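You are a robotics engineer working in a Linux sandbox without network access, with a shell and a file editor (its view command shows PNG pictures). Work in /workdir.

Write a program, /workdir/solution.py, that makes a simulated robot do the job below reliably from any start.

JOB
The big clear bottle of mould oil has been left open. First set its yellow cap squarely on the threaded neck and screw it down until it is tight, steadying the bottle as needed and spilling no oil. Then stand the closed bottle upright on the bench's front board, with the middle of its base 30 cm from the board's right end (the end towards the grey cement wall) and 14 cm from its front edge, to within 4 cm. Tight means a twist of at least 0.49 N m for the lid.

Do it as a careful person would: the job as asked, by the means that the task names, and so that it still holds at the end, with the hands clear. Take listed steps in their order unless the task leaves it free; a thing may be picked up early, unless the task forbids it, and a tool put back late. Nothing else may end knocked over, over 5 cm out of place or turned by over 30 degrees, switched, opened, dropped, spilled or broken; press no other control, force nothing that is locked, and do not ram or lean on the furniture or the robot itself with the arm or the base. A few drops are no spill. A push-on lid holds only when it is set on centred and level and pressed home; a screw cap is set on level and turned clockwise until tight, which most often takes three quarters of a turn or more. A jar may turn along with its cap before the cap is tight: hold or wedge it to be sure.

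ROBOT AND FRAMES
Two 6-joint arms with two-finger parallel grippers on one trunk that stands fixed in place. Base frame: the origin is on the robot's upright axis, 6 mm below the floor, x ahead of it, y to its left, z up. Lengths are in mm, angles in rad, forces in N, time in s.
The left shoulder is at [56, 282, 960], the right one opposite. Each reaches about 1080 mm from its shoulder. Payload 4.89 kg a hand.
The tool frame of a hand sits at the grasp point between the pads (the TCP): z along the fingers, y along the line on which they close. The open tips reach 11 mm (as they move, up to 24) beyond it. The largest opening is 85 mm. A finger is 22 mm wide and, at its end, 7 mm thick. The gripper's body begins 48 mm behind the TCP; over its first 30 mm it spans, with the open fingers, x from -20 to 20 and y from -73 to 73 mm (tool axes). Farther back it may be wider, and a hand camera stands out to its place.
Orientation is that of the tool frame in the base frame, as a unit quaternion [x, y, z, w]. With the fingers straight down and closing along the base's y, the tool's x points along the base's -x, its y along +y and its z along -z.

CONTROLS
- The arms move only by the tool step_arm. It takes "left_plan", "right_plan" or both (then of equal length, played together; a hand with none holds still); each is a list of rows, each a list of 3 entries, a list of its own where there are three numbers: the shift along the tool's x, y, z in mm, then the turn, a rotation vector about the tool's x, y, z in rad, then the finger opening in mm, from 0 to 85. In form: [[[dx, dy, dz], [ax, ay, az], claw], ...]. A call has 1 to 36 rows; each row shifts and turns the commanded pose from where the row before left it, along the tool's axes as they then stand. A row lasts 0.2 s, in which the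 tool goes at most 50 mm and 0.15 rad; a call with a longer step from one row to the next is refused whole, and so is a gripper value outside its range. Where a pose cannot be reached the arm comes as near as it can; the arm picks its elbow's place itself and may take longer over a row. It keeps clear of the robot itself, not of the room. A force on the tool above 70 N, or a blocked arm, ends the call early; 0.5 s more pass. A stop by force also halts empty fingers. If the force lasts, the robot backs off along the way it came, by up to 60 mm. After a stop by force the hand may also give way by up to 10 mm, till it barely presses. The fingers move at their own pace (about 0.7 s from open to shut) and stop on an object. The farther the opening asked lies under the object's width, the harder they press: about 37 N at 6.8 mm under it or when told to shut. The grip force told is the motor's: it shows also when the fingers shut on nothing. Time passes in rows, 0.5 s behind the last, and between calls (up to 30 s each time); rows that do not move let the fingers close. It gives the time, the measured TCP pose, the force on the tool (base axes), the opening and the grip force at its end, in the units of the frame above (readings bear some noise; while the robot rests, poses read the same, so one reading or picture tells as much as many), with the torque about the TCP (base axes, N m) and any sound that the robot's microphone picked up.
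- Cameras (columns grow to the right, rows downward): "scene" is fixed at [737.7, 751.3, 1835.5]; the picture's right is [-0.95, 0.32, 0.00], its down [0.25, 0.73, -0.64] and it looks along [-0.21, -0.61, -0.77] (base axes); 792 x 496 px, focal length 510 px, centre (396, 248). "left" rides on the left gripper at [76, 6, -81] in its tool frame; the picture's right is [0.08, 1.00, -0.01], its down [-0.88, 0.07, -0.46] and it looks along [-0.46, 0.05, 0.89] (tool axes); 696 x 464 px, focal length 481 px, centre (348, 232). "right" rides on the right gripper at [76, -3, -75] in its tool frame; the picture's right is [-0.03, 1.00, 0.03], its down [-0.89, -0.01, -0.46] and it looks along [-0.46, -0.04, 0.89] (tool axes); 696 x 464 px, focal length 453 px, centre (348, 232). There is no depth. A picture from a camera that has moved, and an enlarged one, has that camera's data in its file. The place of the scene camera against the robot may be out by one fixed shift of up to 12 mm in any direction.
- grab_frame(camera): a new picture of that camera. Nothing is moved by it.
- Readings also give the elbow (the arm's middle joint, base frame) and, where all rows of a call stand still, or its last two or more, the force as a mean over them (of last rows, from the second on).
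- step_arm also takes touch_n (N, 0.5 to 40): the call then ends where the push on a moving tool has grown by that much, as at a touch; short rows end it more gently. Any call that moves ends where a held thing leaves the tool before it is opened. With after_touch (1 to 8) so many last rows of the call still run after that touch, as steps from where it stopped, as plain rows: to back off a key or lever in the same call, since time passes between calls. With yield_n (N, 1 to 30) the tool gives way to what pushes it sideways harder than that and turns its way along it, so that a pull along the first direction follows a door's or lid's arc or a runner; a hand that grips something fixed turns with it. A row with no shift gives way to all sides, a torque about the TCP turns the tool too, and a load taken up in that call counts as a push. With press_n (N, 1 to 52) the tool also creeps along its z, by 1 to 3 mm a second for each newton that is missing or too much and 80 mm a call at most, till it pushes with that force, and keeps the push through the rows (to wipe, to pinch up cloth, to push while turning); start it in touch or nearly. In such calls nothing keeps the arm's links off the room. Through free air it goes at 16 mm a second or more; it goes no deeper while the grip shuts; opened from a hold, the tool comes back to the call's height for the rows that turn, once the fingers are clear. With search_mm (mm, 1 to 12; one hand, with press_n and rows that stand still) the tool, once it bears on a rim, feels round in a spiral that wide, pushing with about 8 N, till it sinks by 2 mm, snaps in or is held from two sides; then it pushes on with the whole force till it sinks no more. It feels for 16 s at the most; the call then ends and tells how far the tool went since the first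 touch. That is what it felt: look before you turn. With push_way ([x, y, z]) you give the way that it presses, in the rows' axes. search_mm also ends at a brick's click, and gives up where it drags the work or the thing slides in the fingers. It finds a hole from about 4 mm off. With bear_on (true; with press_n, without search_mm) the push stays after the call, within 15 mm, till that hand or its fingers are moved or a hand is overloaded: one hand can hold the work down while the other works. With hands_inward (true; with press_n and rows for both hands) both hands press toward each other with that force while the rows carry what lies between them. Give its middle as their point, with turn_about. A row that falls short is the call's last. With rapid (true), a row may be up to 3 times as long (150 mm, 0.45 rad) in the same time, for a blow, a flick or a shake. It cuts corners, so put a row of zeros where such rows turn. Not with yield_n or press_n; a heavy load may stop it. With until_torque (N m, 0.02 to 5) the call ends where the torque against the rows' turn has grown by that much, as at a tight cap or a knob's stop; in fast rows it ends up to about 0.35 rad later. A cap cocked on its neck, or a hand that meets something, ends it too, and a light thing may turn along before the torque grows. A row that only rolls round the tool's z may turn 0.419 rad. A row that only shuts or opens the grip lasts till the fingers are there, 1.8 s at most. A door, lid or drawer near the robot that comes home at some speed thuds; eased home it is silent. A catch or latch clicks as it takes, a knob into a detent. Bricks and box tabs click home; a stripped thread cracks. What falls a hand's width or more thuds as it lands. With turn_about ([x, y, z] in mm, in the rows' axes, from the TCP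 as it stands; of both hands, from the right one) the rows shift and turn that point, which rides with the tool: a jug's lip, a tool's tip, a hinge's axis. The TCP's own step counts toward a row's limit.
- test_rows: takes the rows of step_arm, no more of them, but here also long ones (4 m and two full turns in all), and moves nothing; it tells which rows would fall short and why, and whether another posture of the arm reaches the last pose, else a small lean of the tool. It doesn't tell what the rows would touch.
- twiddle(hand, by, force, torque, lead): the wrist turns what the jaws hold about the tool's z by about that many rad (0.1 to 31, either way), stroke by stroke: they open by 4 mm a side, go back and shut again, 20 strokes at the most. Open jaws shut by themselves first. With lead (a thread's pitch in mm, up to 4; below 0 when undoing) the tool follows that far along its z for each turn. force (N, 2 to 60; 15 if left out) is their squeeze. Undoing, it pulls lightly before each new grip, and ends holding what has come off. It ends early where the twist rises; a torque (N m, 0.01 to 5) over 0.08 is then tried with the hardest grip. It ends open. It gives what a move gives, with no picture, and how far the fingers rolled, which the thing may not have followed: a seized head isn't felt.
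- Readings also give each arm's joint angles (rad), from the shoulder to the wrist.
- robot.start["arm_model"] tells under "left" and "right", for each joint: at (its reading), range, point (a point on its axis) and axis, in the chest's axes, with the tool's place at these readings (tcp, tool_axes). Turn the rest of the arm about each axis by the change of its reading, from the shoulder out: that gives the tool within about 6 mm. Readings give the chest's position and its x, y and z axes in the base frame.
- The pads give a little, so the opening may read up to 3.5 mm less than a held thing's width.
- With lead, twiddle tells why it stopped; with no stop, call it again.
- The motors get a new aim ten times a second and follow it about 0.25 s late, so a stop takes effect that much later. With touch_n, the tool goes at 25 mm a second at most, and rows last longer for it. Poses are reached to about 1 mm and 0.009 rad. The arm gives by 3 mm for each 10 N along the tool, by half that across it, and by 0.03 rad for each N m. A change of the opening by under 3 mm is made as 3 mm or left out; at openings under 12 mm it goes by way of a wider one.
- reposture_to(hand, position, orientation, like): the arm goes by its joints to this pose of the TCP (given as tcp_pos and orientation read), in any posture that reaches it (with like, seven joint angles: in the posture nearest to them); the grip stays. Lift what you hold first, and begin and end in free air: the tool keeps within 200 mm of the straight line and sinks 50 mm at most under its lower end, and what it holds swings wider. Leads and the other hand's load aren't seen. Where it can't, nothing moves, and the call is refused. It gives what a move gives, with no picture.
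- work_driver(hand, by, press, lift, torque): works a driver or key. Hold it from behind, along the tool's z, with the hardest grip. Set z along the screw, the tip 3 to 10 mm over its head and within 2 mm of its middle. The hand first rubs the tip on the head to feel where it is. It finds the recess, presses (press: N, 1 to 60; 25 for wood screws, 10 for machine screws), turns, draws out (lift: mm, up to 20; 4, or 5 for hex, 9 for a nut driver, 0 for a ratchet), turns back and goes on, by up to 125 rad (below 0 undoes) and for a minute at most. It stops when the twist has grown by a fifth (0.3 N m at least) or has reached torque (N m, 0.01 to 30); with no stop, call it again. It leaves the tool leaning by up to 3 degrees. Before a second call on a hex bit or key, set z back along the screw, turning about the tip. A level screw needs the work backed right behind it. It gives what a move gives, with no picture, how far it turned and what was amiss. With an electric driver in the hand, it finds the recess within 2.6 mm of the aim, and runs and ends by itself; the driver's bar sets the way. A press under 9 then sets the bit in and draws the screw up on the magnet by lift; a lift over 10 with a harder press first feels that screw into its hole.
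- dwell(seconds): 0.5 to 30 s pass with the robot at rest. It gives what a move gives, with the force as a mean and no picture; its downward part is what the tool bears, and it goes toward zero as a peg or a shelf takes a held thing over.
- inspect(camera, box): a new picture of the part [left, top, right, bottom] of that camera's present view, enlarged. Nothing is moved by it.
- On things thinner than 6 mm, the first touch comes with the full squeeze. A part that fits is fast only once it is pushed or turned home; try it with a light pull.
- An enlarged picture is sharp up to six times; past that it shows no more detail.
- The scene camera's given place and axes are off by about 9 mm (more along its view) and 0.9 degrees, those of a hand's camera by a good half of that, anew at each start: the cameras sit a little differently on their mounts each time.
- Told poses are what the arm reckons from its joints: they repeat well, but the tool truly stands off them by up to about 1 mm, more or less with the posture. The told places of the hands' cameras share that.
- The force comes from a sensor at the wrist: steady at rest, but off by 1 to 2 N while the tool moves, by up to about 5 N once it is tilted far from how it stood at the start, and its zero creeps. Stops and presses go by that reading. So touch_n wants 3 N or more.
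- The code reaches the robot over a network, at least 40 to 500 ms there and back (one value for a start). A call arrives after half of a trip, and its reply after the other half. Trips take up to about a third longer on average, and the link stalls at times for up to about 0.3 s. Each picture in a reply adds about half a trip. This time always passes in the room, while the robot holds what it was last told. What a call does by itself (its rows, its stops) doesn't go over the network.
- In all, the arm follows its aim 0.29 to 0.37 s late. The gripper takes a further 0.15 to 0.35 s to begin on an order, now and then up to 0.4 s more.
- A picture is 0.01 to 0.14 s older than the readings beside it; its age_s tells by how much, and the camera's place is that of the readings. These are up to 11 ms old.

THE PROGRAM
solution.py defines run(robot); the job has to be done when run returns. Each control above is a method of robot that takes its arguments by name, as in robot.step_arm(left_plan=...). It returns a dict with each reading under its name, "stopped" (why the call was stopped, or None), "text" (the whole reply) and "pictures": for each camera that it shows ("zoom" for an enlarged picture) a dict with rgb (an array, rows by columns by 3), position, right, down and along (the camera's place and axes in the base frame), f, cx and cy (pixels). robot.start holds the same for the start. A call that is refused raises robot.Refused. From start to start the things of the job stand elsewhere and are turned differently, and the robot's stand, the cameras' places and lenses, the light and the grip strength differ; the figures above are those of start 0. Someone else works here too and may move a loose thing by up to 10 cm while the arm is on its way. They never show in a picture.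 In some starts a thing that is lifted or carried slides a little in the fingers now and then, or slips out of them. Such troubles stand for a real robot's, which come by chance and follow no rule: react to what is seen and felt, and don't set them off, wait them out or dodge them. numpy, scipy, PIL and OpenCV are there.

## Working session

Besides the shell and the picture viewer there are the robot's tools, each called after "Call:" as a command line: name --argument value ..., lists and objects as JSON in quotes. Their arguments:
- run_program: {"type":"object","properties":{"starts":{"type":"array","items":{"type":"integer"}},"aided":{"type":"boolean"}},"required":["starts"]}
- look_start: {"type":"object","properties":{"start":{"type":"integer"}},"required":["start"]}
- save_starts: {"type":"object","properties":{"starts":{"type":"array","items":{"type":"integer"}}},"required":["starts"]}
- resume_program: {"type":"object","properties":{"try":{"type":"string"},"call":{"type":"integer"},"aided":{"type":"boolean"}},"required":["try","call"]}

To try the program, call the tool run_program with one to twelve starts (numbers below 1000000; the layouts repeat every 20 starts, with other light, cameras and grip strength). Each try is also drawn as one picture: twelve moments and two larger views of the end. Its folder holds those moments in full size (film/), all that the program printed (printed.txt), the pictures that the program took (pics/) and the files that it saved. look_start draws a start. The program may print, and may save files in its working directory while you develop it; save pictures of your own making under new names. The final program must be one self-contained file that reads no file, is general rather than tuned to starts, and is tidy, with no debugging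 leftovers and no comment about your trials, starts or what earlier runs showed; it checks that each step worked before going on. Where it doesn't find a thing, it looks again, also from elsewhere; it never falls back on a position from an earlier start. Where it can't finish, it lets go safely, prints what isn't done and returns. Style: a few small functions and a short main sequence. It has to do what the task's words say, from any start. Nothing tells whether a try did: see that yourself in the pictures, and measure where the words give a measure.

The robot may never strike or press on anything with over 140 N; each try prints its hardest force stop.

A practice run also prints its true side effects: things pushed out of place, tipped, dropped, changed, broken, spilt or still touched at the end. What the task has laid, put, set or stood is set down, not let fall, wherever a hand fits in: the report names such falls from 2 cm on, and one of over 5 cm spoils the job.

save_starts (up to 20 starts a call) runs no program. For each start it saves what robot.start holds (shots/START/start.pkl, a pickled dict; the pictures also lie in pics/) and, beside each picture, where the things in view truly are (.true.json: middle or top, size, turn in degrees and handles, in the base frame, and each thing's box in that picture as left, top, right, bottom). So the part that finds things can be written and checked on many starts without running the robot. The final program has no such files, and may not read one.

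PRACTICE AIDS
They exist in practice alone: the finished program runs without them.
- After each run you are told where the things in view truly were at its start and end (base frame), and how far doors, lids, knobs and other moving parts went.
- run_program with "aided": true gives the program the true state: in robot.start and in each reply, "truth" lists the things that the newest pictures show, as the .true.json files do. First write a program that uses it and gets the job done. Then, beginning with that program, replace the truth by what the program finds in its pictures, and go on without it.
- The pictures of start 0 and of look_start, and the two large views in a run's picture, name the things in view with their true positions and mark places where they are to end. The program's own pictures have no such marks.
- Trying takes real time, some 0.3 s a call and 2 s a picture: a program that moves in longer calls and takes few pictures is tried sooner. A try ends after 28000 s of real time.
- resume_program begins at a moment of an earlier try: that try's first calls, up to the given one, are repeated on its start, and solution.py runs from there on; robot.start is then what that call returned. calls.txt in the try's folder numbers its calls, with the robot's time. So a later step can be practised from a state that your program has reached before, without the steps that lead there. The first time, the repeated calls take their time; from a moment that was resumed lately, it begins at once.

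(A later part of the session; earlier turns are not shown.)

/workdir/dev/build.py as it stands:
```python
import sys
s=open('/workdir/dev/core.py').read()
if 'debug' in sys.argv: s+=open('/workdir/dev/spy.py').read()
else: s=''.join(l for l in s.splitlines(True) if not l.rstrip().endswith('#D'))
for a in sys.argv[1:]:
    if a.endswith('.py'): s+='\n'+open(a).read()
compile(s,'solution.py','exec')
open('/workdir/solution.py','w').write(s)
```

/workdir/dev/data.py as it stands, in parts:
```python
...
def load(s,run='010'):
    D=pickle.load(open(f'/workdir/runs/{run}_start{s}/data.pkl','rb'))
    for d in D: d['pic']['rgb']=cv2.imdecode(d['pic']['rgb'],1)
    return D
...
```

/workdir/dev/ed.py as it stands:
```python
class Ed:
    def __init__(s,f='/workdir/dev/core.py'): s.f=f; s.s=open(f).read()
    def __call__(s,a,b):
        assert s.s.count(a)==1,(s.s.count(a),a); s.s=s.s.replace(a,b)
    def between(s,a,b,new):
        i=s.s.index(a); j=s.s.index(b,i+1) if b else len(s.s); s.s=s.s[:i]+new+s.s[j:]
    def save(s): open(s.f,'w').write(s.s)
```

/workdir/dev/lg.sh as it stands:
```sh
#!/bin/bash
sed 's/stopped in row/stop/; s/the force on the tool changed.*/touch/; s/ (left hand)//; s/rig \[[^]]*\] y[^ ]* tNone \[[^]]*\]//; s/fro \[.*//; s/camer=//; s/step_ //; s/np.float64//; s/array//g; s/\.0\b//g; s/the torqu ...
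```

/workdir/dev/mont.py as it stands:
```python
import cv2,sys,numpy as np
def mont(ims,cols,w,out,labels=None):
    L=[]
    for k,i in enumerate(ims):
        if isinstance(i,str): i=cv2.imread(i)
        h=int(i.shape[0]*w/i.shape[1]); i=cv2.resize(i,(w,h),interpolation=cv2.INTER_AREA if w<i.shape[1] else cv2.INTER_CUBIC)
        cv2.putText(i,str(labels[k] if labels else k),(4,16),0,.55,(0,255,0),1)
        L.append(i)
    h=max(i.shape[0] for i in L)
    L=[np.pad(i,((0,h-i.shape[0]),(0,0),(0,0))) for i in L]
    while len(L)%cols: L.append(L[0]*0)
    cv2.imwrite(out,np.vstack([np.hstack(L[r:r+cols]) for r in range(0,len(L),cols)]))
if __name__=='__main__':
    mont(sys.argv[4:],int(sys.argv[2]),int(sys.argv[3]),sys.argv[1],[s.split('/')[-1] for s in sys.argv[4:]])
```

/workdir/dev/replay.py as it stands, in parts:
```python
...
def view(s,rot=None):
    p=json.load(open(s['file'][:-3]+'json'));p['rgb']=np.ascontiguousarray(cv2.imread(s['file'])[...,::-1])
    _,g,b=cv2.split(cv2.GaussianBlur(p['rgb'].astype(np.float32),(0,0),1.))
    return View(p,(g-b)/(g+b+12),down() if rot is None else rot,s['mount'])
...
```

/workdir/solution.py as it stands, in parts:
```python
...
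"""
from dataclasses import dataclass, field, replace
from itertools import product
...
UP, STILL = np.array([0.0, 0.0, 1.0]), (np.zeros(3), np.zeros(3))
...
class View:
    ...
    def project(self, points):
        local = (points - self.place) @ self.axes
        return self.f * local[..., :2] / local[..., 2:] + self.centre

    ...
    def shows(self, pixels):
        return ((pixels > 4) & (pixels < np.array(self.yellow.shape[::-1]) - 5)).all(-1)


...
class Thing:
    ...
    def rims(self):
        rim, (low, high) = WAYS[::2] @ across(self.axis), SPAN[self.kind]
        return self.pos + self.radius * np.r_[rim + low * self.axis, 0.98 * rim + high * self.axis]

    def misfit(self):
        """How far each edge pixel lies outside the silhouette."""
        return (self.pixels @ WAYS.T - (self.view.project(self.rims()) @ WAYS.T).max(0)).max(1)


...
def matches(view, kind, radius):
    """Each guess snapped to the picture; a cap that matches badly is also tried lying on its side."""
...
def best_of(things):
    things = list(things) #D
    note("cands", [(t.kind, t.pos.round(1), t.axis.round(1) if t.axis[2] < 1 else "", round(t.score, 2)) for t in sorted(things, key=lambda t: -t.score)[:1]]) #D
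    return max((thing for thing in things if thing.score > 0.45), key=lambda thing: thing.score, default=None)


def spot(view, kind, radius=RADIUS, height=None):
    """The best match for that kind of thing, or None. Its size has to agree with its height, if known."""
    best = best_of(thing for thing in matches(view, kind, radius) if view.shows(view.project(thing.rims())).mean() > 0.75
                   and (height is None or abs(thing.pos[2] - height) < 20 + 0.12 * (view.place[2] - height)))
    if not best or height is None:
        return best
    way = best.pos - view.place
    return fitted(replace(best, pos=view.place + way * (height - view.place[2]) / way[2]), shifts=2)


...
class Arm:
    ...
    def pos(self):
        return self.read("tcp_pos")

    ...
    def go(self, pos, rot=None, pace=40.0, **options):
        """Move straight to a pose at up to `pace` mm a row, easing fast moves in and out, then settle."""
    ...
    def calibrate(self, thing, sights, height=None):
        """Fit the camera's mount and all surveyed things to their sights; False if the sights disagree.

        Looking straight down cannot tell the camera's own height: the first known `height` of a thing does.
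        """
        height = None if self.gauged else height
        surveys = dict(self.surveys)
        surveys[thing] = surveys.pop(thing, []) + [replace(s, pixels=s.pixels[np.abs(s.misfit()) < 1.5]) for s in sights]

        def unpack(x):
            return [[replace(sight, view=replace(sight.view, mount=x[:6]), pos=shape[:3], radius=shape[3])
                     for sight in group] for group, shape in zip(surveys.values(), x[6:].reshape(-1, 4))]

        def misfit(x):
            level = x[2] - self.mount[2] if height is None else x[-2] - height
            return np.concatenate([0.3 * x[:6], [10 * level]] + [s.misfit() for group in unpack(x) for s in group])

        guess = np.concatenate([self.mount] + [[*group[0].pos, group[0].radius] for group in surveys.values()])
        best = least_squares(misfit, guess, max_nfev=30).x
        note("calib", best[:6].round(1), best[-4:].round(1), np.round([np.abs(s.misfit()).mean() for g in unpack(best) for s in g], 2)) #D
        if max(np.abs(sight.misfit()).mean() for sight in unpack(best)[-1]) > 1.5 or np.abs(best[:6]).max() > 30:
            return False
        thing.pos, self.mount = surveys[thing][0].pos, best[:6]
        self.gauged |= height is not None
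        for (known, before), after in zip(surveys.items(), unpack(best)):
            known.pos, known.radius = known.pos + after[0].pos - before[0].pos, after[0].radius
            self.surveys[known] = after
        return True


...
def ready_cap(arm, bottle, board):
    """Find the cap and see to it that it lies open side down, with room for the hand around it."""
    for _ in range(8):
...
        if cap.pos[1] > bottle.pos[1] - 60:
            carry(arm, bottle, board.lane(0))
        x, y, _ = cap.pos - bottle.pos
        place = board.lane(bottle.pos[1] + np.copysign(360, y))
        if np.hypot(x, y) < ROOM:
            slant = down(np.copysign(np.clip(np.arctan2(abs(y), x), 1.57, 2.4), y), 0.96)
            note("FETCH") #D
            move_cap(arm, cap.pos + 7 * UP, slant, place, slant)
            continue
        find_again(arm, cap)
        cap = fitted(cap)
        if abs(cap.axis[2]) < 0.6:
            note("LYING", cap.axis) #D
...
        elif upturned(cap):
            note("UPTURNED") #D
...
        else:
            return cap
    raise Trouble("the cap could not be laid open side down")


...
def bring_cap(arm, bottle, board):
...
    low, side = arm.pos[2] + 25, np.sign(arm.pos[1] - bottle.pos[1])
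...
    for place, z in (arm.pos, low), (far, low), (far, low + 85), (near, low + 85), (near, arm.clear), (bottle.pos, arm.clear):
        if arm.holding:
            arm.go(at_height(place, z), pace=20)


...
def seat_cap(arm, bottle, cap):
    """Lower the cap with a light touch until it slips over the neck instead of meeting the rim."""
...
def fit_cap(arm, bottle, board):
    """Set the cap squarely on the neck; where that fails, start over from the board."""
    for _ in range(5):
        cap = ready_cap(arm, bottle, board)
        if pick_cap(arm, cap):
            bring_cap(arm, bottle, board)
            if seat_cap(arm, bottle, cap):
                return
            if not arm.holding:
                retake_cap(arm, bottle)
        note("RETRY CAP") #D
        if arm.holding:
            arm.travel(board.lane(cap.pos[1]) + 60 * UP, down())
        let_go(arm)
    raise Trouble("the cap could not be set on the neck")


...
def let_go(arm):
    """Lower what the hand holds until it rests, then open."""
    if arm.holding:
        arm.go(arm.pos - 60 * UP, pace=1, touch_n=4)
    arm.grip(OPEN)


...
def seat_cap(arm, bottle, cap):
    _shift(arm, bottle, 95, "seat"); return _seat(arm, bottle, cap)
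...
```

```bash
cd /workdir && for s in 2 11; do bash dev/lg.sh 021_start$s 400 | grep "out of reach\|SHIFT\|SEAT\|TWIST" | cut -c1-62; echo; done; bash dev/lg.sh 021_start12 150 | grep -B7 -A12 "load -9"
```

```text
   # SHIFT prering [-39. -81.   0.]
   # SHIFT precap [-48.  76.   0.]
   # SHIFT post [ 23. -15.   0.]
   # SHIFT seat [-35.  88.   0.]
   # SEAT [0 0] lip [-0.2  0.3 23.6] at [ -0.4   0.1 -10. ]
   # SHIFT tighten [-86. -40.   0.]
   # TWIST 0.83
   # SHIFT after [58. 75.  0.]
155 r t377.7 n19 [710.9,66.4,1174.3] z[0.07 0.03] q0.44 F[1.3,
156 r t378.6 n4 [711.2,66,1172.9] z[0.07 0.03] q0.44 F[0.9,0.3
   # SHIFT preclosed [88. 17.  0.]
160 r t382.7 n6 [685.8,12.5,1217.5] z[0.01 0.01] q0.43 F[0.4,-
161 r t383.6 n4 [685.8,12.4,1217.3] z[0.   0.01] q0.43 F[0.5,0
163 r t384.8 n6 [692.8,12.3,1211.3] z[0.01 0.01] q0.42 F[0.8,0
164 r t385.7 n6 [699.1,11.8,1205.9] z[0.01 0.01] q0.41 F[0.5,0
   # SHIFT grip [  7. -34.   0.]

   # SHIFT prering [ 62. -65.   0.]
   # SHIFT precap [ 27. -86.   0.]
   # SHIFT post [-28.   3.   0.]
   # SHIFT seat [89. 32.  0.]
   # SEAT [0 0] lip [-0.5 -0.1 24. ] at [-0.7  0.3  0.8]
   # SEAT [0 0] lip [ 0.1 -0.1 23.6] at [ 0.3 -0.  -9.7]
   # SHIFT tighten [90. 30.  0.]
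136 l t312.3 n7 [722.9,16,1195.3] z[ 0.01 -0.  ] q0.37 F[0.4,0
137 l t313.2 n5 [724.8,17.4,1194.8] z[ 0.01 -0.  ] q0.37 F[0.3
139 l t314.6 n7 [718.4,20.6,1207.1] z[ 0.01 -0.01] q0.36 F[-0.
140 l t315.5 n7 [714.9,21.9,1213.4] z[ 0.01 -0.01] q0.36 F[-0.
   # TWIST 0.81
   # SHIFT after [89. 33.  0.]
166 r t379.3 n19 [744.9,18.5,1196] z[0.12 0.05] q0.35 F[-0.5,0
167 r t380.1 n5 [744.5,18.2,1196.3] z[0.12 0.05] q0.35 F[-0.5,
169 r t381.3 n7 [738.8,18.5,1201.3] z[0.11 0.05] q0.35 F[-0.3,
170 r t382.2 n7 [733.4,17.5,1207.1] z[0.11 0.05] q0.36 F[-0.3,
172 r t383.3 n10 [730.3,20.6,1208.3] z[0.11 0.05] q0.36 F[-0.6
173 r t384.2 n10 [727,22.3,1210.4] z[0.11 0.05] q0.37 F[-0.1,-
   # SHIFT preclosed [33. 84.  0.]
177 r t387.6 n7 [659.9,38,1222.9] z[ 0. -0.] q0.48 F[-0.1,0.2,
178 r t388.5 n6 [658.4,40.2,1223.5] z[0. 0.] q0.48 F[0,0,0.3] 
180 r t389.9 n6 [662.6,44.6,1218.6] z[0.01 0.01] q0.48 F[-0.5,
181 r t390.7 n6 [666.3,47.9,1214.5] z[0.01 0.01] q0.48 F[-0.3,
   # SHIFT grip [26. 24.  0.]

224 grab_ right oil [578,0,950] y86 t0 [805,1096]  lid [578,0,1089] y175 t0 [1079,1099]
   # cands [('closed', ([ 578. ,    0.7, 1075.4]), '', (0.86))]
225 r t515.8 n20 [577.5,1.4,1103.8] z[0.   0.01] q0.48 F[0,0.1,1] T0.01 w85.2/0.2 touch=5 
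226 r t517.7 n3 [577.8,1.6,1104.1] z[0.   0.01] q0.48 F[0.3,-0.2,0.4] T0.01 w38/32.6  
227 r t519.8 n7 [578,1.8,1119.2] z[ 0. -0.] q0.48 F[-0.1,0.4,-3] T0 w38/33.3 touch=6 
   # load 2.7
228 r t522.2 n12 [580.3,-31.1,1125.9] z[0.01 0.  ] q0.43 F[0,2.4,9] T0.01 w0/22.8 touch=6 stop 9 (right hand): touch
   # load -9.3
229 r t525.1 n3 [580.4,-30.9,1125.8] z[0.01 0.  ] q0.43 F[0.1,0,0.2] T0 w85.2/0.1  
230 r t527 n6 [580.4,-31,1180.1] z[-0.01 -0.  ] q0.43 F[0.4,0.5,0.1] T-0.01 w85.2/0  
231 r t528.5 n4 [580.3,-31,1185.5] z[0. 0.] q0.43 F[0.5,0.2,-0.5] T0 w85.2/0.2  
232 grab_ right oil [579,-30,950] y86 t0 [805,1096]  lid [579,-30,1089] y175 t0 [1079,1099]
   # cands [('closed', ([ 578.3,  -29.9, 1075.8]), '', (0.85))]
233 r t533.5 n20 [578.9,-29.4,1103] z[0. 0.] q0.44 F[0,0.5,0.6] T0.01 w85.2/0 touch=5 
234 r t535.6 n3 [578.9,-29.5,1103] z[0. 0.] q0.44 F[0,0.3,0.9] T0 w38/32.5  
235 r t537.7 n7 [578.8,-29.4,1118.5] z[0. 0.] q0.44 F[0.1,0.6,-2.7] T-0.01 w38/32.5 touch=6 
   # load 2.2
236 r t540.8 n12 [581.6,-70.4,1119.7] z[0. 0.] q0.38 F[-0.2,1.1,-2.6] T0.01 w38/33.1 touch=6 
   # load 2.1
237 r t543.9 n12 [585,-111.8,1118.5] z[0. 0.] q0.31 F[0.1,1.1,-2.6] T0.01 w38/32.1 touch=6 
```

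```bash
cd /workdir && cat > /tmp/e7.py <<'E'
import sys; sys.path.insert(0,'/workdir/dev')
from ed import Ed
e=Ed()
e('''            if seat_cap(arm, bottle, cap):
                return
''','''            with suppress(Trouble):
                if seat_cap(arm, bottle, cap):
                    return
''')
e('from dataclasses import','from contextlib import suppress\nfrom dataclasses import')
e('arm.go(arm.pos - 60 * UP, pace=1, touch_n=4)','arm.go(arm.pos - 400 * UP, pace=1, touch_n=4)')
e('''    best = best_of(thing for thing in matches(view, kind, radius) if view.shows(view.project(thing.rims())).mean() > 0.75
''','''    best = best_of(thing for thing in matches(view, kind, radius)
                   if view.shows(view.project(thing.rims())).mean() > 0.75
''')
e('''    low, side = arm.pos[2] + 25, np.sign(arm.pos[1] - bottle.pos[1])
''','''    low, middle, high = arm.pos[2] + 25, arm.pos[2] + 110, arm.clear
    side = np.sign(arm.pos[1] - bottle.pos[1])
''')
e('(far, low + 85), (near, low + 85), (near, arm.clear), (bottle.pos, arm.clear)','(far, middle), (near, middle), (near, high), (bottle.pos, high)')
e('''        surveys[thing] = surveys.pop(thing, []) + [replace(s, pixels=s.pixels[np.abs(s.misfit()) < 1.5]) for s in sights]
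''','''        sights = [replace(sight, pixels=sight.pixels[np.abs(sight.misfit()) < 1.5]) for sight in sights]
        surveys[thing] = surveys.pop(thing, []) + sights
''')
e('''    """Find the cap and see to it that it lies open side down, with room for the hand around it."""''','''    """Find the cap and see to it that it lies open side down, with room for the hand around it.

    A cap beside the bottle is fetched with the hand slanted away from the bottle. One that lies the wrong
    way is tipped over, a quarter turn at a time.
    """''')
e.save()
E
python3 /tmp/e7.py && python3 dev/build.py && awk 'length>120' solution.py; wc -l solution.py; grep -n "note\|Spy\|truth\|open(" solution.py; sed -n '/^# -* finding things/,$p' solution.py
```

```text
670 solution.py
# ---------------------------------------------------------------- finding things

def search(arm, kind, vantages, radius=RADIUS, height=None):
    """Look from one place after another until the thing shows."""
    for vantage in vantages:
        arm.travel(vantage, down())
        thing = spot(arm.look(), kind, radius, height)
        if thing:
            return thing
    raise Trouble(f"the {NAMES[kind]} was not found")


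def find_again(arm, thing):
    """Hover above a thing seen before and update its place, following it if it has been moved."""
    for _ in range(4):
        seen = search(arm, thing.kind, thing.pos + OVERLOOKS, thing.radius, thing.pos[2])
        thing.pos, thing.axis, thing.view, thing.pixels = seen.pos, seen.axis, seen.view, seen.pixels
        if norm(thing.pos + OVERLOOKS[0] - arm.pos) < 25:
            return
    raise Trouble(f"the {arm.side} hand cannot get above the {NAMES[thing.kind]}")


def survey(arm, thing, low, height=None):
    """Measure a thing from far and near and from three sides, which also calibrates the hand's camera."""
    stations = ((-50, 0, low + 85), 0), ((0, 0, low), 1.5), ((0, 0, low), -1.5), ((0, 0, low + 15), 0)
    for _ in range(4):
        sights = []
        for offset, yaw in stations:
            arm.travel(thing.pos + offset, down(yaw))
            sight = spot(arm.look(), thing.kind, thing.radius, thing.pos[2])
            if not sight or apart(sight.pos, thing.pos) > 40:
                break
            sights.append(fitted(sight))
            thing.pos = sights[0].pos
        if len(sights) == len(stations) and arm.calibrate(thing, sights, height):
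            return
        find_again(arm, thing)
    raise Trouble("the pictures do not agree on where things are")


def find_bottle(arm):
    places = (560, 500), (480, 650), (620, 300), (450, 400), (560, 50)
    arm.go(at_height(arm.pos, 1350))
    bottle = search(arm, "ring", [at_height(place, 1350) for place in places])
    bottle = search(arm, "ring", bottle.pos + [(-50, 0, 170), (-110, 100, 220), (-110, -100, 220)])
    survey(arm, bottle, 85)
    return bottle


def board_height(bottle):
    return bottle.pos[2] - RING_TO_BASE * bottle.radius


def find_board(arm, bottle):
    for place in (490, -540), (400, -500), (580, -580), (480, -380):
        arm.travel(at_height(place, board_height(bottle) + 450), down())
        board = spot_board(arm.look(), board_height(bottle))
        if board:
            return board
    raise Trouble("the board's right front corner was not found")


def find_cap(arm, bottle, board):
    """Look along the board from above the bottle's height."""
    for back, y in product((100, 200, 0), (100, 350, 600, -200, 750)):
        arm.travel(at_height(board.lane(y) - back * board.axes[0], arm.clear), down())
        cap = spot(arm.look(), "cap", bottle.radius, board_height(bottle) + 10)
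        if cap and apart(cap.pos, board.lane(cap.pos[1])) < 320:
            return cap
    raise Trouble("the cap was not found on the board")


# ---------------------------------------------------------------- the cap

def move_cap(arm, point, before, place, after):
    """Pinch the cap at a point with the hand turned as `before`; set it down with the hand as `after`."""
    arm.travel(point - 90 * before.apply(UP), before)
    arm.go(point - 14 * before.apply(UP), pace=4, touch_n=5)
    if arm.grip(SHUT):
        arm.go(arm.pos + 30 * UP, pace=10)
        arm.travel(place + 55 * UP - 14 * after.apply(UP), after)
    let_go(arm)
    arm.go(arm.pos + 60 * UP, pace=15)


def ready_cap(arm, bottle, board):
    """Find the cap and see to it that it lies open side down, with room for the hand around it.

    A cap beside the bottle is fetched with the hand slanted away from the bottle. One that lies the wrong
    way is tipped over, a quarter turn at a time.
    """
    for _ in range(8):
        cap = find_cap(arm, bottle, board)
        if cap.pos[1] > bottle.pos[1] - 60:
            carry(arm, bottle, board.lane(0))
        x, y, _ = cap.pos - bottle.pos
        place = board.lane(bottle.pos[1] + np.copysign(360, y))
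        if np.hypot(x, y) < ROOM:
            slant = down(np.copysign(np.clip(np.arctan2(abs(y), x), 1.57, 2.4), y), 0.96)
            move_cap(arm, cap.pos + 7 * UP, slant, place, slant)
            continue
        find_again(arm, cap)
        cap = fitted(cap)
        if abs(cap.axis[2]) < 0.6:
            move_cap(arm, cap.pos - 2 * UP, down(np.arctan(cap.axis[1] / cap.axis[0])), place, down(0, 0.79))
        elif upturned(cap):
            move_cap(arm, cap.pos + 7 * UP, down(0, -0.7), place, down(0, 0.79))
        else:
            return cap
    raise Trouble("the cap could not be laid open side down")


def pick_cap(arm, cap):
    """Feel for the board beside the cap, and grip the cap as deeply as that allows."""
    survey(arm, cap, 55)
    arm.grip(LOOSE)
    if not arm.go(cap.pos + 25 * UP, pace=4, touch_n=4):
        arm.go(cap.pos - 10 * UP, pace=1.5, touch_n=4)
    felt = arm.pos[2] - TIPS + SPAN["cap"][1] * cap.radius
    arm.go(at_height(cap.pos, arm.pos[2] + 3))
    sight = best_of([refined(arm.look(), cap)])
    return sight and apart(sight.pos, cap.pos) < 4 and arm.calibrate(cap, [sight], felt) and arm.grip(SHUT)


def bring_cap(arm, bottle, board):
    """Carry the cap above the bottle, well in from the front edge and as low as the wrist's clearance allows."""
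    low, middle, high = arm.pos[2] + 25, arm.pos[2] + 110, arm.clear
    side = np.sign(arm.pos[1] - bottle.pos[1])
    far, near = (board.lane(bottle.pos[1] + side * gap, 185) for gap in (290, 170))
    for place, z in (arm.pos, low), (far, low), (far, middle), (near, middle), (near, high), (bottle.pos, high):
        if arm.holding:
            arm.go(at_height(place, z), pace=20)


def cap_in_hand(arm, view, cap):
    """The held cap as the view shows it, also when it has slid in the fingers."""
    level = max((refined(view, replace(cap, pos=arm.pos - depth * UP)) for depth in range(-5, 35, 6)),
                key=lambda thing: thing.score)
    leaning = refined(view, level, tilts=2)
    return best_of([leaning if norm(leaning.axis[:2]) > 0.06 and leaning.score > level.score + 0.08 else level])


def seat_cap(arm, bottle, cap):
    """Lower the cap with a light touch until it slips over the neck instead of meeting the rim."""
    for nudge in [(0, 0), (0, 0), *WAYS[::45] * 0.8, *WAYS[22::45] * 1.4]:
        arm.travel(bottle.pos + HOVER * UP, down())
        if not arm.holding:
            break
        find_again(arm, bottle)
        held = cap_in_hand(arm, bottle.view, cap)
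        if not held:
            break
        lip = arm.rot.inv().apply(held.pos + SPAN["cap"][0] * held.radius * held.axis - arm.pos)
        level = Rotation.from_rotvec(np.cross(held.axis, UP)) * down()
        mouth = bottle.pos + [*nudge, RING_TO_MOUTH * bottle.radius]
        for gap, pace in (12, 5), (3, 2), (-18, 1):
            if arm.go(mouth + gap * UP - level.apply(lip), level, pace, touch_n=3):
                break
        if arm.holding and arm.pos[2] + arm.rot.apply(lip)[2] < mouth[2] - 5:
            arm.turn(arm.roll + 2.9, 0.15, press_n=8, until_torque=0.3, turn_about=lip.tolist())
            return True
        arm.go(arm.pos + 10 * UP, pace=2)
    return False


def grip_top(arm, bottle):
    """With the open hand above or around the bottle's top, grip it."""
    upright = down(np.arctan2(*-arm.rot.apply([1, 0, 0])[1::-1]))
    return not arm.go(bottle.pos + HOLD * UP, upright, pace=5, touch_n=5) and arm.grip(SHUT)


def retake_cap(arm, bottle):
    """Lift the cap off the neck, if it has slipped out of the fingers onto it."""
    arm.grip(OPEN)
    arm.travel(bottle.pos + HOVER * UP, down())
    view = arm.look()
    cap, ring = (spot(view, kind, bottle.radius, bottle.pos[2] + rise) for kind, rise in (("cap", 22), ("ring", 0)))
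    if cap and not ring and not arm.go(fitted(cap).pos + 10 * UP, pace=4, touch_n=4) and arm.grip(SHUT):
        arm.go(arm.pos + 25 * UP, pace=2)


def run_down(arm, bottle):
    """Turn the seated cap on until it sinks no more; the free bottle then turns along."""
    for _ in range(4):
        arm.go(arm.pos + 2 * UP)
        arm.grip(LOOSE)
        arm.turn(arm.roll - 2.8, 0.3)
        if not grip_top(arm, bottle):
            break
        height = arm.pos[2]
        if arm.turn(5.7, 0.18, press_n=8, until_torque=0.3) or arm.pos[2] > height - 1.5:
            break
    arm.go(arm.pos + 2 * UP)
    arm.grip(OPEN)
    bottle.kind = "closed"
    find_again(arm, bottle)
    if fitted(bottle).pos[2] > bottle.pos[2] + 7:
        raise Trouble("the cap did not run down its thread")


def fit_cap(arm, bottle, board):
    """Set the cap squarely on the neck; where that fails, start over from the board."""
    for _ in range(5):
        cap = ready_cap(arm, bottle, board)
        if pick_cap(arm, cap):
            bring_cap(arm, bottle, board)
            with suppress(Trouble):
                if seat_cap(arm, bottle, cap):
                    return
            if not arm.holding:
                retake_cap(arm, bottle)
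        if arm.holding:
            arm.travel(board.lane(cap.pos[1]) + 60 * UP, down())
        let_go(arm)
    raise Trouble("the cap could not be set on the neck")


# ---------------------------------------------------------------- the bottle

def let_go(arm):
    """Lower what the hand holds until it rests, then open."""
    if arm.holding:
        arm.go(arm.pos - 400 * UP, pace=1, touch_n=4)
    arm.grip(OPEN)


def haul(arm, target, unloaded):
    """Lift the gripped bottle just clear of the board and move it on for as long as its weight is felt."""
    start = arm.pos + 16 * UP
    for point in np.linspace(start, at_height(target, start[2]), int(apart(start, target) / 45) + 2):
        stopped = arm.go(point, pace=5, touch_n=6)
        if stopped or unloaded - arm.read("ft_force")[2] < 1.5:
            break


def carry(arm, bottle, target):
    """Stand the bottle at the target, with a fresh grip whenever it has slid."""
    for _ in range(12):
        find_again(arm, bottle)
        if apart(bottle.pos, target) < 10:
            return
        unloaded = arm.read("ft_force")[2]
        if grip_top(arm, bottle):
            haul(arm, target, unloaded)
        let_go(arm)
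        bottle.pos = at_height(arm.pos, bottle.pos[2])
    raise Trouble("the bottle could not be carried")


def twist_tight(arm):
    """Turn the gripped cap in small steps until it resists with the full twist."""
    for _ in range(45):
        if arm.read("ft_torque")[2] > TIGHT or arm.roll < -2.7:
            break
        arm.turn(0.05, 0.02)
    return arm.read("ft_torque")[2] > TIGHT


def tighten(turner, holder, bottle):
    """Twist the cap tight while the other hand holds the bottle's shoulder."""
    sideways = down(0.79, -1.22)
    way = sideways.apply(UP)
    for _ in range(4):
        find_again(turner, bottle)
        turner.go(turner.pos, down(-0.6))
        if not grip_top(turner, bottle):
            continue
        shoulder = bottle.pos - 15 * UP - 6 * way
        holder.travel(shoulder - 130 * way, sideways)
        steady = not holder.go(shoulder, pace=5, touch_n=8) and holder.grip(SHUT)
        tight = steady and twist_tight(turner)
        holder.grip(OPEN)
        holder.go(shoulder - 130 * way)
        let_go(turner)
        if tight:
            return
    raise Trouble("the cap did not get tight")


def park(arm):
    arm.travel(np.array([430, 430 if arm.side == "left" else -430, 1280]), down())


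def run(robot):
    readings = dict(robot.start)
    left, right = Arm(robot, "left", readings), Arm(robot, "right", readings)
    undone = "the cap is not tight and the bottle is not at its place"
    try:
        park(right)
        bottle = find_bottle(left)
        left.clear = right.clear = bottle.pos[2] + HOVER
        board = find_board(right, bottle)
        fit_cap(left, bottle, board)
        run_down(left, bottle)
        carry(left, bottle, board.lane(0))
        tighten(left, right, bottle)
        undone = "the bottle is not at its place"
        park(left)
        find_again(right, bottle)
        survey(right, bottle, 85, bottle.pos[2])
        carry(right, bottle, find_board(right, bottle).goal)
        park(right)
        print("The cap is tight and the bottle stands at its place.")
    except (Trouble, robot.Refused) as trouble:
        print(f"Not done: {undone}, because {trouble}.")
        for arm in right, left:
            let_go(arm)
            arm.go(arm.pos - 80 * arm.rot.apply(UP), arm.rot, pace=5, touch_n=15)
```

Call:
run_program --starts '[1000,1001,1002,1003,1004,1005,1006,1007,1008,1009,1010,1011]'

```text
start 1000: the program ran to its end; ended at 419 s after 153 calls; force stops 0; side effects: none; picture: runs/022_start1000/film.png
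truly, at the start (base frame, mm): oil bottle middle [658.0, 486.0, 954.0], turned -85.0 degrees; right of the front board top [667.0, -445.0, 806.0], turned -87.0 degrees
truly, at the end (base frame, mm): oil bottle middle [664.0, -406.0, 954.0], turned -138.0 degrees; right of the front board top [667.0, -445.0, 806.0], turned -87.0 degrees; lid middle [664.0, -406.0, 1095.0], turned 174.0 degrees
The cap is tight and the bottle stands at its place.

start 1001: the program ran to its end; ended at 689 s after 243 calls; force stops 0; side effects: none; picture: runs/022_start1001/film.png
truly, at the start (base frame, mm): oil bottle middle [592.0, 595.0, 959.0], turned -174.0 degrees; right of the front board top [647.0, -399.0, 809.0], turned -86.0 degrees
truly, at the end (base frame, mm): oil bottle middle [645.0, -371.0, 959.0], turned -51.0 degrees; right of the front board top [647.0, -399.0, 809.0], turned -86.0 degrees; lid middle [645.0, -371.0, 1102.0], turned -155.0 degrees
The cap is tight and the bottle stands at its place.

start 1002: the program ran to its end; ended at 443 s after 165 calls; force stops 0; side effects: none; picture: runs/022_start1002/film.png
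truly, at the start (base frame, mm): oil bottle middle [598.0, 549.0, 939.0], turned -64.0 degrees; right of the front board top [680.0, -407.0, 793.0], turned -89.0 degrees
truly, at the end (base frame, mm): oil bottle middle [679.0, -375.0, 939.0], turned 7.0 degrees; right of the front board top [680.0, -407.0, 793.0], turned -89.0 degrees; lid middle [679.0, -375.0, 1079.0], turned -178.0 degrees
The cap is tight and the bottle stands at its place.

start 1003: the program ran to its end; ended at 445 s after 147 calls; force stops 0; side effects: none; picture: runs/022_start1003/film.png
truly, at the start (base frame, mm): oil bottle middle [689.0, 474.0, 943.0], turned 11.0 degrees; right of the front board top [591.0, -470.0, 790.0], turned -96.0 degrees
truly, at the end (base frame, mm): oil bottle middle [599.0, -435.0, 943.0], turned -10.0 degrees; right of the front board top [591.0, -470.0, 790.0], turned -96.0 degrees; lid middle [599.0, -435.0, 1089.0], turned 155.0 degrees
The cap is tight and the bottle stands at its place.

start 1004: the program ran to its end; ended at 514 s after 187 calls; force stops 0; side effects: none; picture: runs/022_start1004/film.png
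truly, at the start (base frame, mm): oil bottle middle [676.0, 410.0, 921.0], turned 138.0 degrees; right of the front board top [603.0, -424.0, 772.0], turned -93.0 degrees
truly, at the end (base frame, mm): oil bottle middle [605.0, -388.0, 921.0], turned 116.0 degrees; right of the front board top [603.0, -424.0, 772.0], turned -93.0 degrees; lid middle [605.0, -388.0, 1063.0], turned 152.0 degrees
The cap is tight and the bottle stands at its place.

start 1005: the program ran to its end; ended at 442 s after 171 calls; force stops 0; side effects: none; picture: runs/022_start1005/film.png
truly, at the start (base frame, mm): oil bottle middle [652.0, 428.0, 937.0], turned -119.0 degrees; right of the front board top [587.0, -511.0, 792.0], turned -96.0 degrees
truly, at the end (base frame, mm): oil bottle middle [594.0, -472.0, 937.0], turned -172.0 degrees; right of the front board top [587.0, -511.0, 792.0], turned -96.0 degrees; lid middle [594.0, -472.0, 1076.0], turned 153.0 degrees
The cap is tight and the bottle stands at its place.

start 1006: the program ran to its end; ended at 526 s after 178 calls; force stops 0; side effects: none; picture: runs/022_start1006/film.png
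truly, at the start (base frame, mm): oil bottle middle [662.0, 469.0, 926.0], turned -117.0 degrees; right of the front board top [676.0, -361.0, 785.0], turned -87.0 degrees
truly, at the end (base frame, mm): oil bottle middle [677.0, -320.0, 926.0], turned 147.0 degrees; right of the front board top [676.0, -361.0, 785.0], turned -87.0 degrees; lid middle [677.0, -320.0, 1061.0], turned 175.0 degrees
The cap is tight and the bottle stands at its place.

start 1007: the program ran to its end; ended at 435 s after 157 calls; force stops 0; side effects: none; picture: runs/022_start1007/film.png
truly, at the start (base frame, mm): oil bottle middle [557.0, 563.0, 943.0], turned 122.0 degrees; right of the front board top [658.0, -344.0, 791.0], turned -84.0 degrees
truly, at the end (base frame, mm): oil bottle middle [650.0, -311.0, 943.0], turned 144.0 degrees; right of the front board top [658.0, -344.0, 791.0], turned -84.0 degrees; lid middle [650.0, -311.0, 1088.0], turned -173.0 degrees
The cap is tight and the bottle stands at its place.

start 1008: the program ran to its end; ended at 415 s after 154 calls; force stops 0; side effects: none; picture: runs/022_start1008/film.png
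truly, at the start (base frame, mm): oil bottle middle [633.0, 378.0, 962.0], turned 69.0 degrees; right of the front board top [662.0, -478.0, 809.0], turned -90.0 degrees
truly, at the end (base frame, mm): oil bottle middle [661.0, -444.0, 962.0], turned 41.0 degrees; right of the front board top [662.0, -478.0, 809.0], turned -90.0 degrees; lid middle [661.0, -444.0, 1108.0], turned 168.0 degrees
The cap is tight and the bottle stands at its place.

start 1009: the program ran to its end; ended at 427 s after 153 calls; force stops 0; side effects: none; picture: runs/022_start1009/film.png
truly, at the start (base frame, mm): oil bottle middle [718.0, 483.0, 926.0], turned 178.0 degrees; right of the front board top [656.0, -478.0, 777.0], turned -94.0 degrees
truly, at the end (base frame, mm): oil bottle middle [668.0, -436.0, 926.0], turned 160.0 degrees; right of the front board top [656.0, -478.0, 777.0], turned -94.0 degrees; lid middle [668.0, -436.0, 1068.0], turned 158.0 degrees
The cap is tight and the bottle stands at its place.

start 1010: the program ran to its end; ended at 398 s after 149 calls; force stops 0; side effects: none; picture: runs/022_start1010/film.png
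truly, at the start (base frame, mm): oil bottle middle [649.0, 494.0, 945.0], turned -63.0 degrees; right of the front board top [670.0, -388.0, 794.0], turned -88.0 degrees
truly, at the end (base frame, mm): oil bottle middle [668.0, -356.0, 945.0], turned -152.0 degrees; right of the front board top [670.0, -388.0, 794.0], turned -88.0 degrees; lid middle [668.0, -356.0, 1090.0], turned 163.0 degrees
The cap is tight and the bottle stands at its place.

start 1011: the program ran to its end; ended at 517 s after 205 calls; force stops 0; side effects: none; picture: runs/022_start1011/film.png
truly, at the start (base frame, mm): oil bottle middle [724.0, 431.0, 957.0], turned 63.0 degrees; right of the front board top [625.0, -539.0, 805.0], turned -97.0 degrees
truly, at the end (base frame, mm): oil bottle middle [631.0, -506.0, 957.0], turned 132.0 degrees; right of the front board top [625.0, -539.0, 805.0], turned -97.0 degrees; lid middle [631.0, -506.0, 1101.0], turned 147.0 degrees
The cap is tight and the bottle stands at its place.
```

```bash
cd /workdir && sed -n '40,62p' runs/022_start1001/calls.txt | cut -c1-220; ls runs/022_start1001 runs/022_start1001/film; cd dev && python3 - <<'E'
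import glob,cv2
from mont import mont
D=sorted(glob.glob('/workdir/runs/022_*'))
mont([cv2.imread(d+'/film.png')[600:,:640] for d in D],3,560,'a.png',[d[-4:] for d in D])
E
```

```text
40 99.5 s step_arm
41 103.1 s step_arm
42 105.9 s step_arm
43 108.2 s step_arm
44 111.6 s step_arm
45 114.6 s step_arm
46 117.3 s step_arm
47 117.6 s grab_frame
48 119.6 s step_arm
49 121.2 s step_arm
50 126.7 s step_arm
51 128.3 s step_arm
52 128.5 s grab_frame
53 134.2 s step_arm
54 138.2 s step_arm
55 143.5 s step_arm
56 146.5 s step_arm
57 149.0 s step_arm
58 150.7 s step_arm
59 153.5 s step_arm
60 161.6 s step_arm
61 165.9 s step_arm
62 168.1 s step_arm
runs/022_start1001:
calls.txt
film
film.png
pics
printed.txt
solution.py

runs/022_start1001/film:
00_0s.png
01_29s.png
02_52s.png
03_95s.png
04_127s.png
05_162s.png
06_200s.png
07_256s.png
08_323s.png
09_455s.png
10_563s.png
11_689s.png
```

View /workdir/dev/a.png

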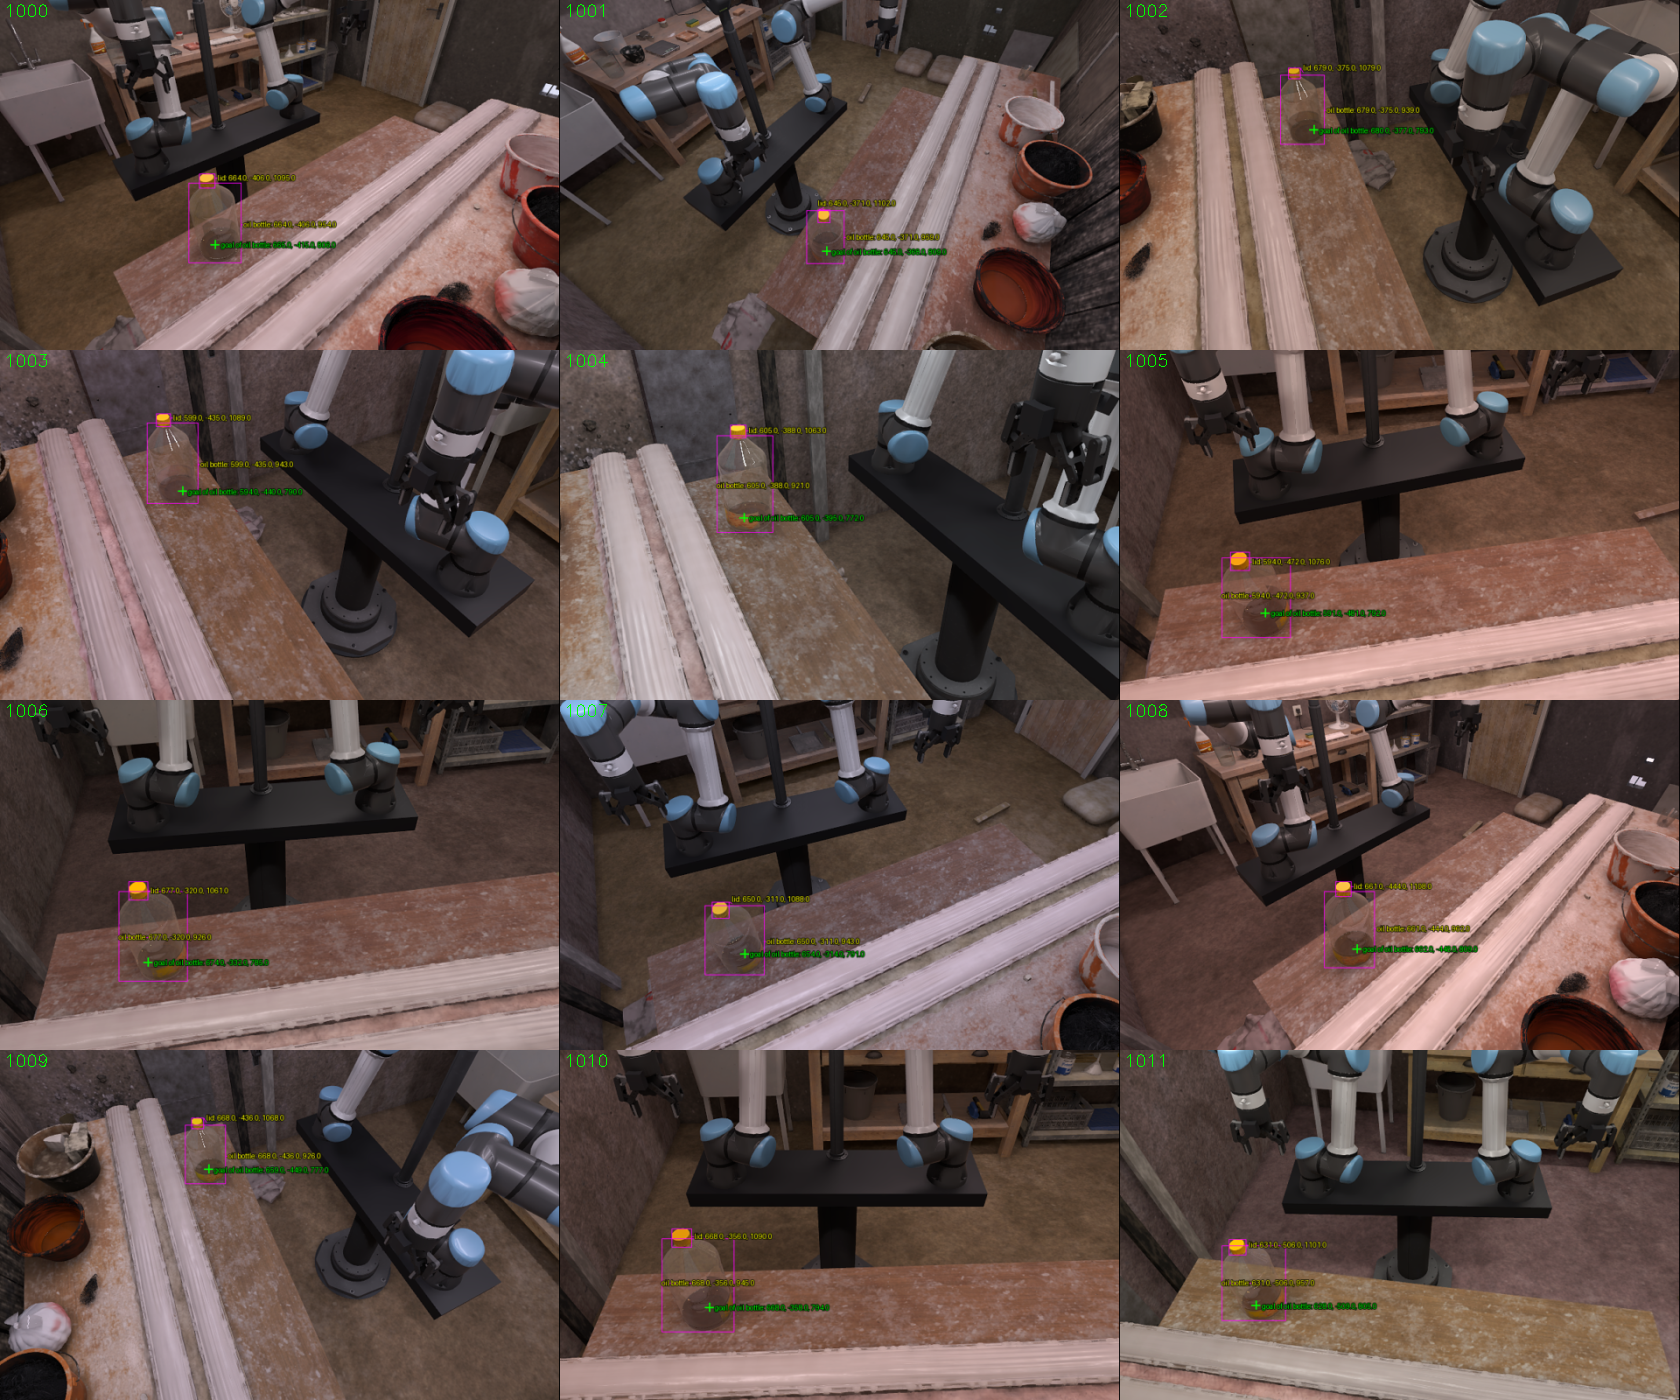

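```bash
cd /workdir/dev && cat > looks.py <<'E'
import glob,json,sys,re
for d in sorted(glob.glob(f'/workdir/runs/{sys.argv[1]}_*')):
    P=[p for p in sorted(glob.glob(d+'/pics/*.json')) if '/000_' not in p]
    o=[]
    for p in P[7:]:
        j=json.load(open(p));x,y,z=j['position']
        o.append(f"{'R' if 'right' in p else ''}{y:.0f}{'v' if z<1130 else ''}")
    print(d[-4:],len(P),' '.join(o))
E
python3 looks.py 022; python3 - <<'E'
import glob
from mont import mont
P=[p for p in sorted(glob.glob('/workdir/runs/022_start1001/pics/*.png')) if '/000_' not in p]
Q=[p for p in sorted(glob.glob('/workdir/runs/022_start1004/pics/*.png')) if '/000_' not in p]
R=[p for p in sorted(glob.glob('/workdir/runs/022_start1011/pics/*.png')) if '/000_' not in p]
A=P[14:22]+Q[13:17]+R[13:17]
mont(A,4,340,'a.png',[a.split('start')[1][:4]+' '+a[-12:-9] for a in A])
E
```

```text
1000 28 93 112v 113v 30v 197v 112v 113v 484 484 484 86 -2 -2 R-1 R-4 R-79 R79 R-2 R-543 R-1 R-410
1001 41 100 177v 178v 89v 255v 176v 177v 600 99 100 242v 98 245v 100 240v 239v 151v 316v 239v 239v 601 601 601 601 6 6 R-9 R-10 R-84 R76 R-9 R-546 R-10 R-377
1002 29 91 143v 143v 66v 228v 143v 143v 543 543 543 520 129 -6 -8 R3 R1 R-78 R77 R4 R-534 R1 R-368
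1003 27 108 69v 71v -11v 157v 69v 70v 471 470 470 -2 -2 R5 R3 R-87 R81 R2 R-535 R6 R-429
1004 33 105 118v 119v 34v 199v 117v 117v 410 410 410 409 409 333 302 309 199 -0 -0 R-5 R-9 R-86 R72 R-10 R-544 R-5 R-388
1005 30 110 43v 41v -40v 121v 41v 42v 429 428 428 412 334 1 1 R-2 R-3 R-89 R82 R-3 R-541 R-1 R-22 R-472
1006 35 99 185v 186v 101v 264v 186v 187v 474 100 182v 182v 96v 260v 182v 182v 474 473 473 4 4 R4 R9 R-73 R83 R11 R-535 R5 R-316
1007 28 92 213v 216v 135v 293v 216v 216v 566 566 566 505 4 4 R-3 R-4 R-85 R86 R-4 R-545 R-4 R-319
1008 29 105 70v 71v -17v 146v 70v 70v 384 383 384 384 328 6 6 R-0 R4 R-82 R85 R2 R-538 R-0 R-442
1009 28 104 45v 47v -30v 130v 46v 47v 479 480 480 480 -3 -3 R3 R-0 R-80 R76 R-0 R-537 R2 R-436
1010 27 103 165v 166v 81v 239v 166v 165v 501 501 501 6 7 R-7 R2 R-71 R79 R0 R-543 R-7 R-360
1011 35 114 17v 18v -59v 92v 18v 18v 434 434 434 434 2 2 R-5 R-2 R-77 R83 R-2 R-545 R-5 R-55 R-133 R-171 R-229 R-248 R-180 R-222 R-510
```

View /workdir/dev/a.png

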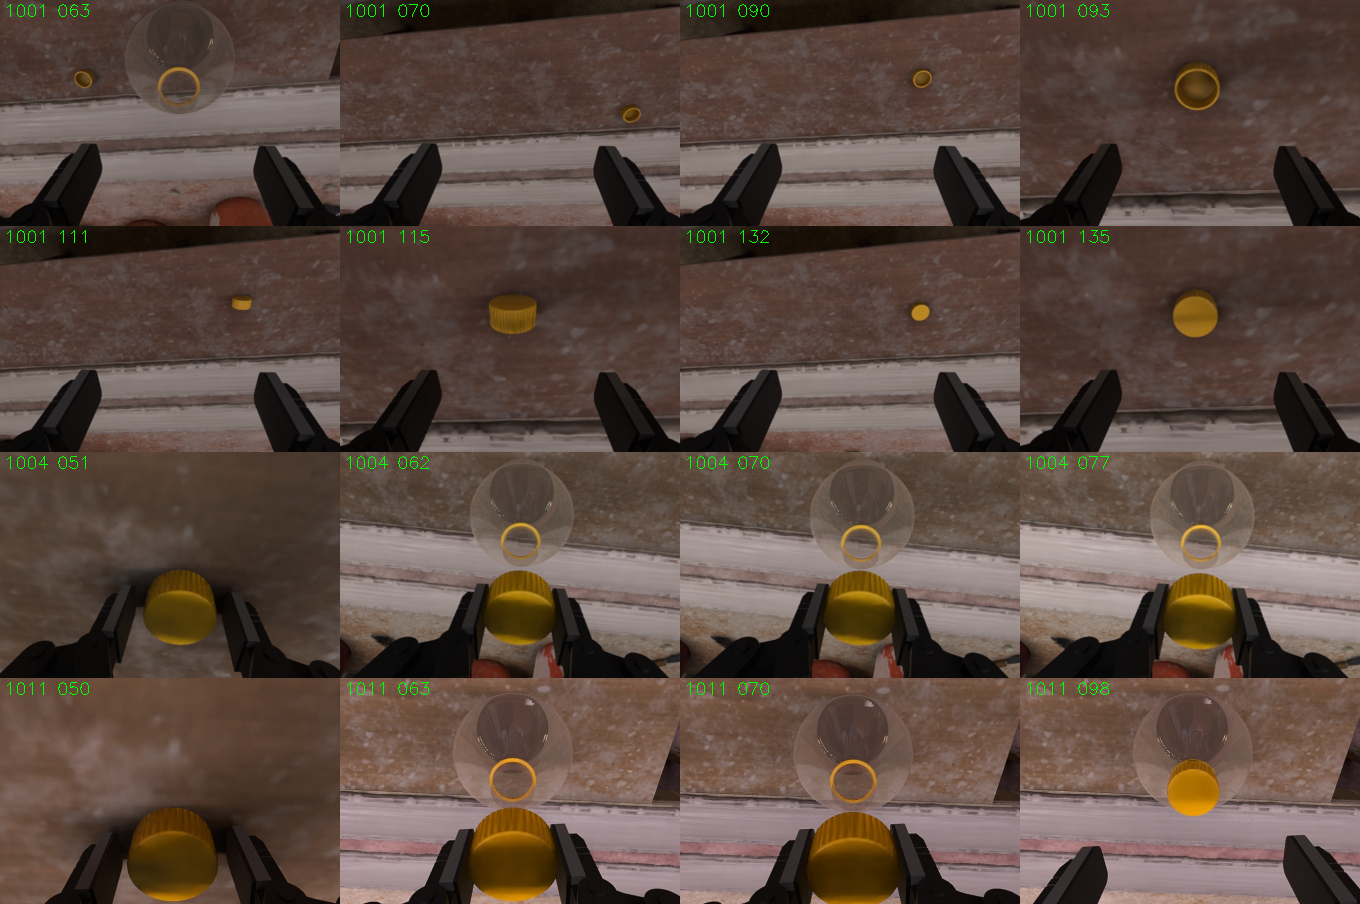

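```bash
cd /workdir && cp solution.py dev/final_v1.py && python3 dev/build.py debug && cd dev && python3 - <<'E'
import glob
from mont import mont
R=[p for p in sorted(glob.glob('/workdir/runs/022_start1011/pics/*.png')) if '/000_' not in p]
A=R[-9:-1]
mont(A,4,340,'a.png',[a.split('start')[1][:4]+' '+a[-13:-10] for a in A])
E
```

```text
(no output)
```

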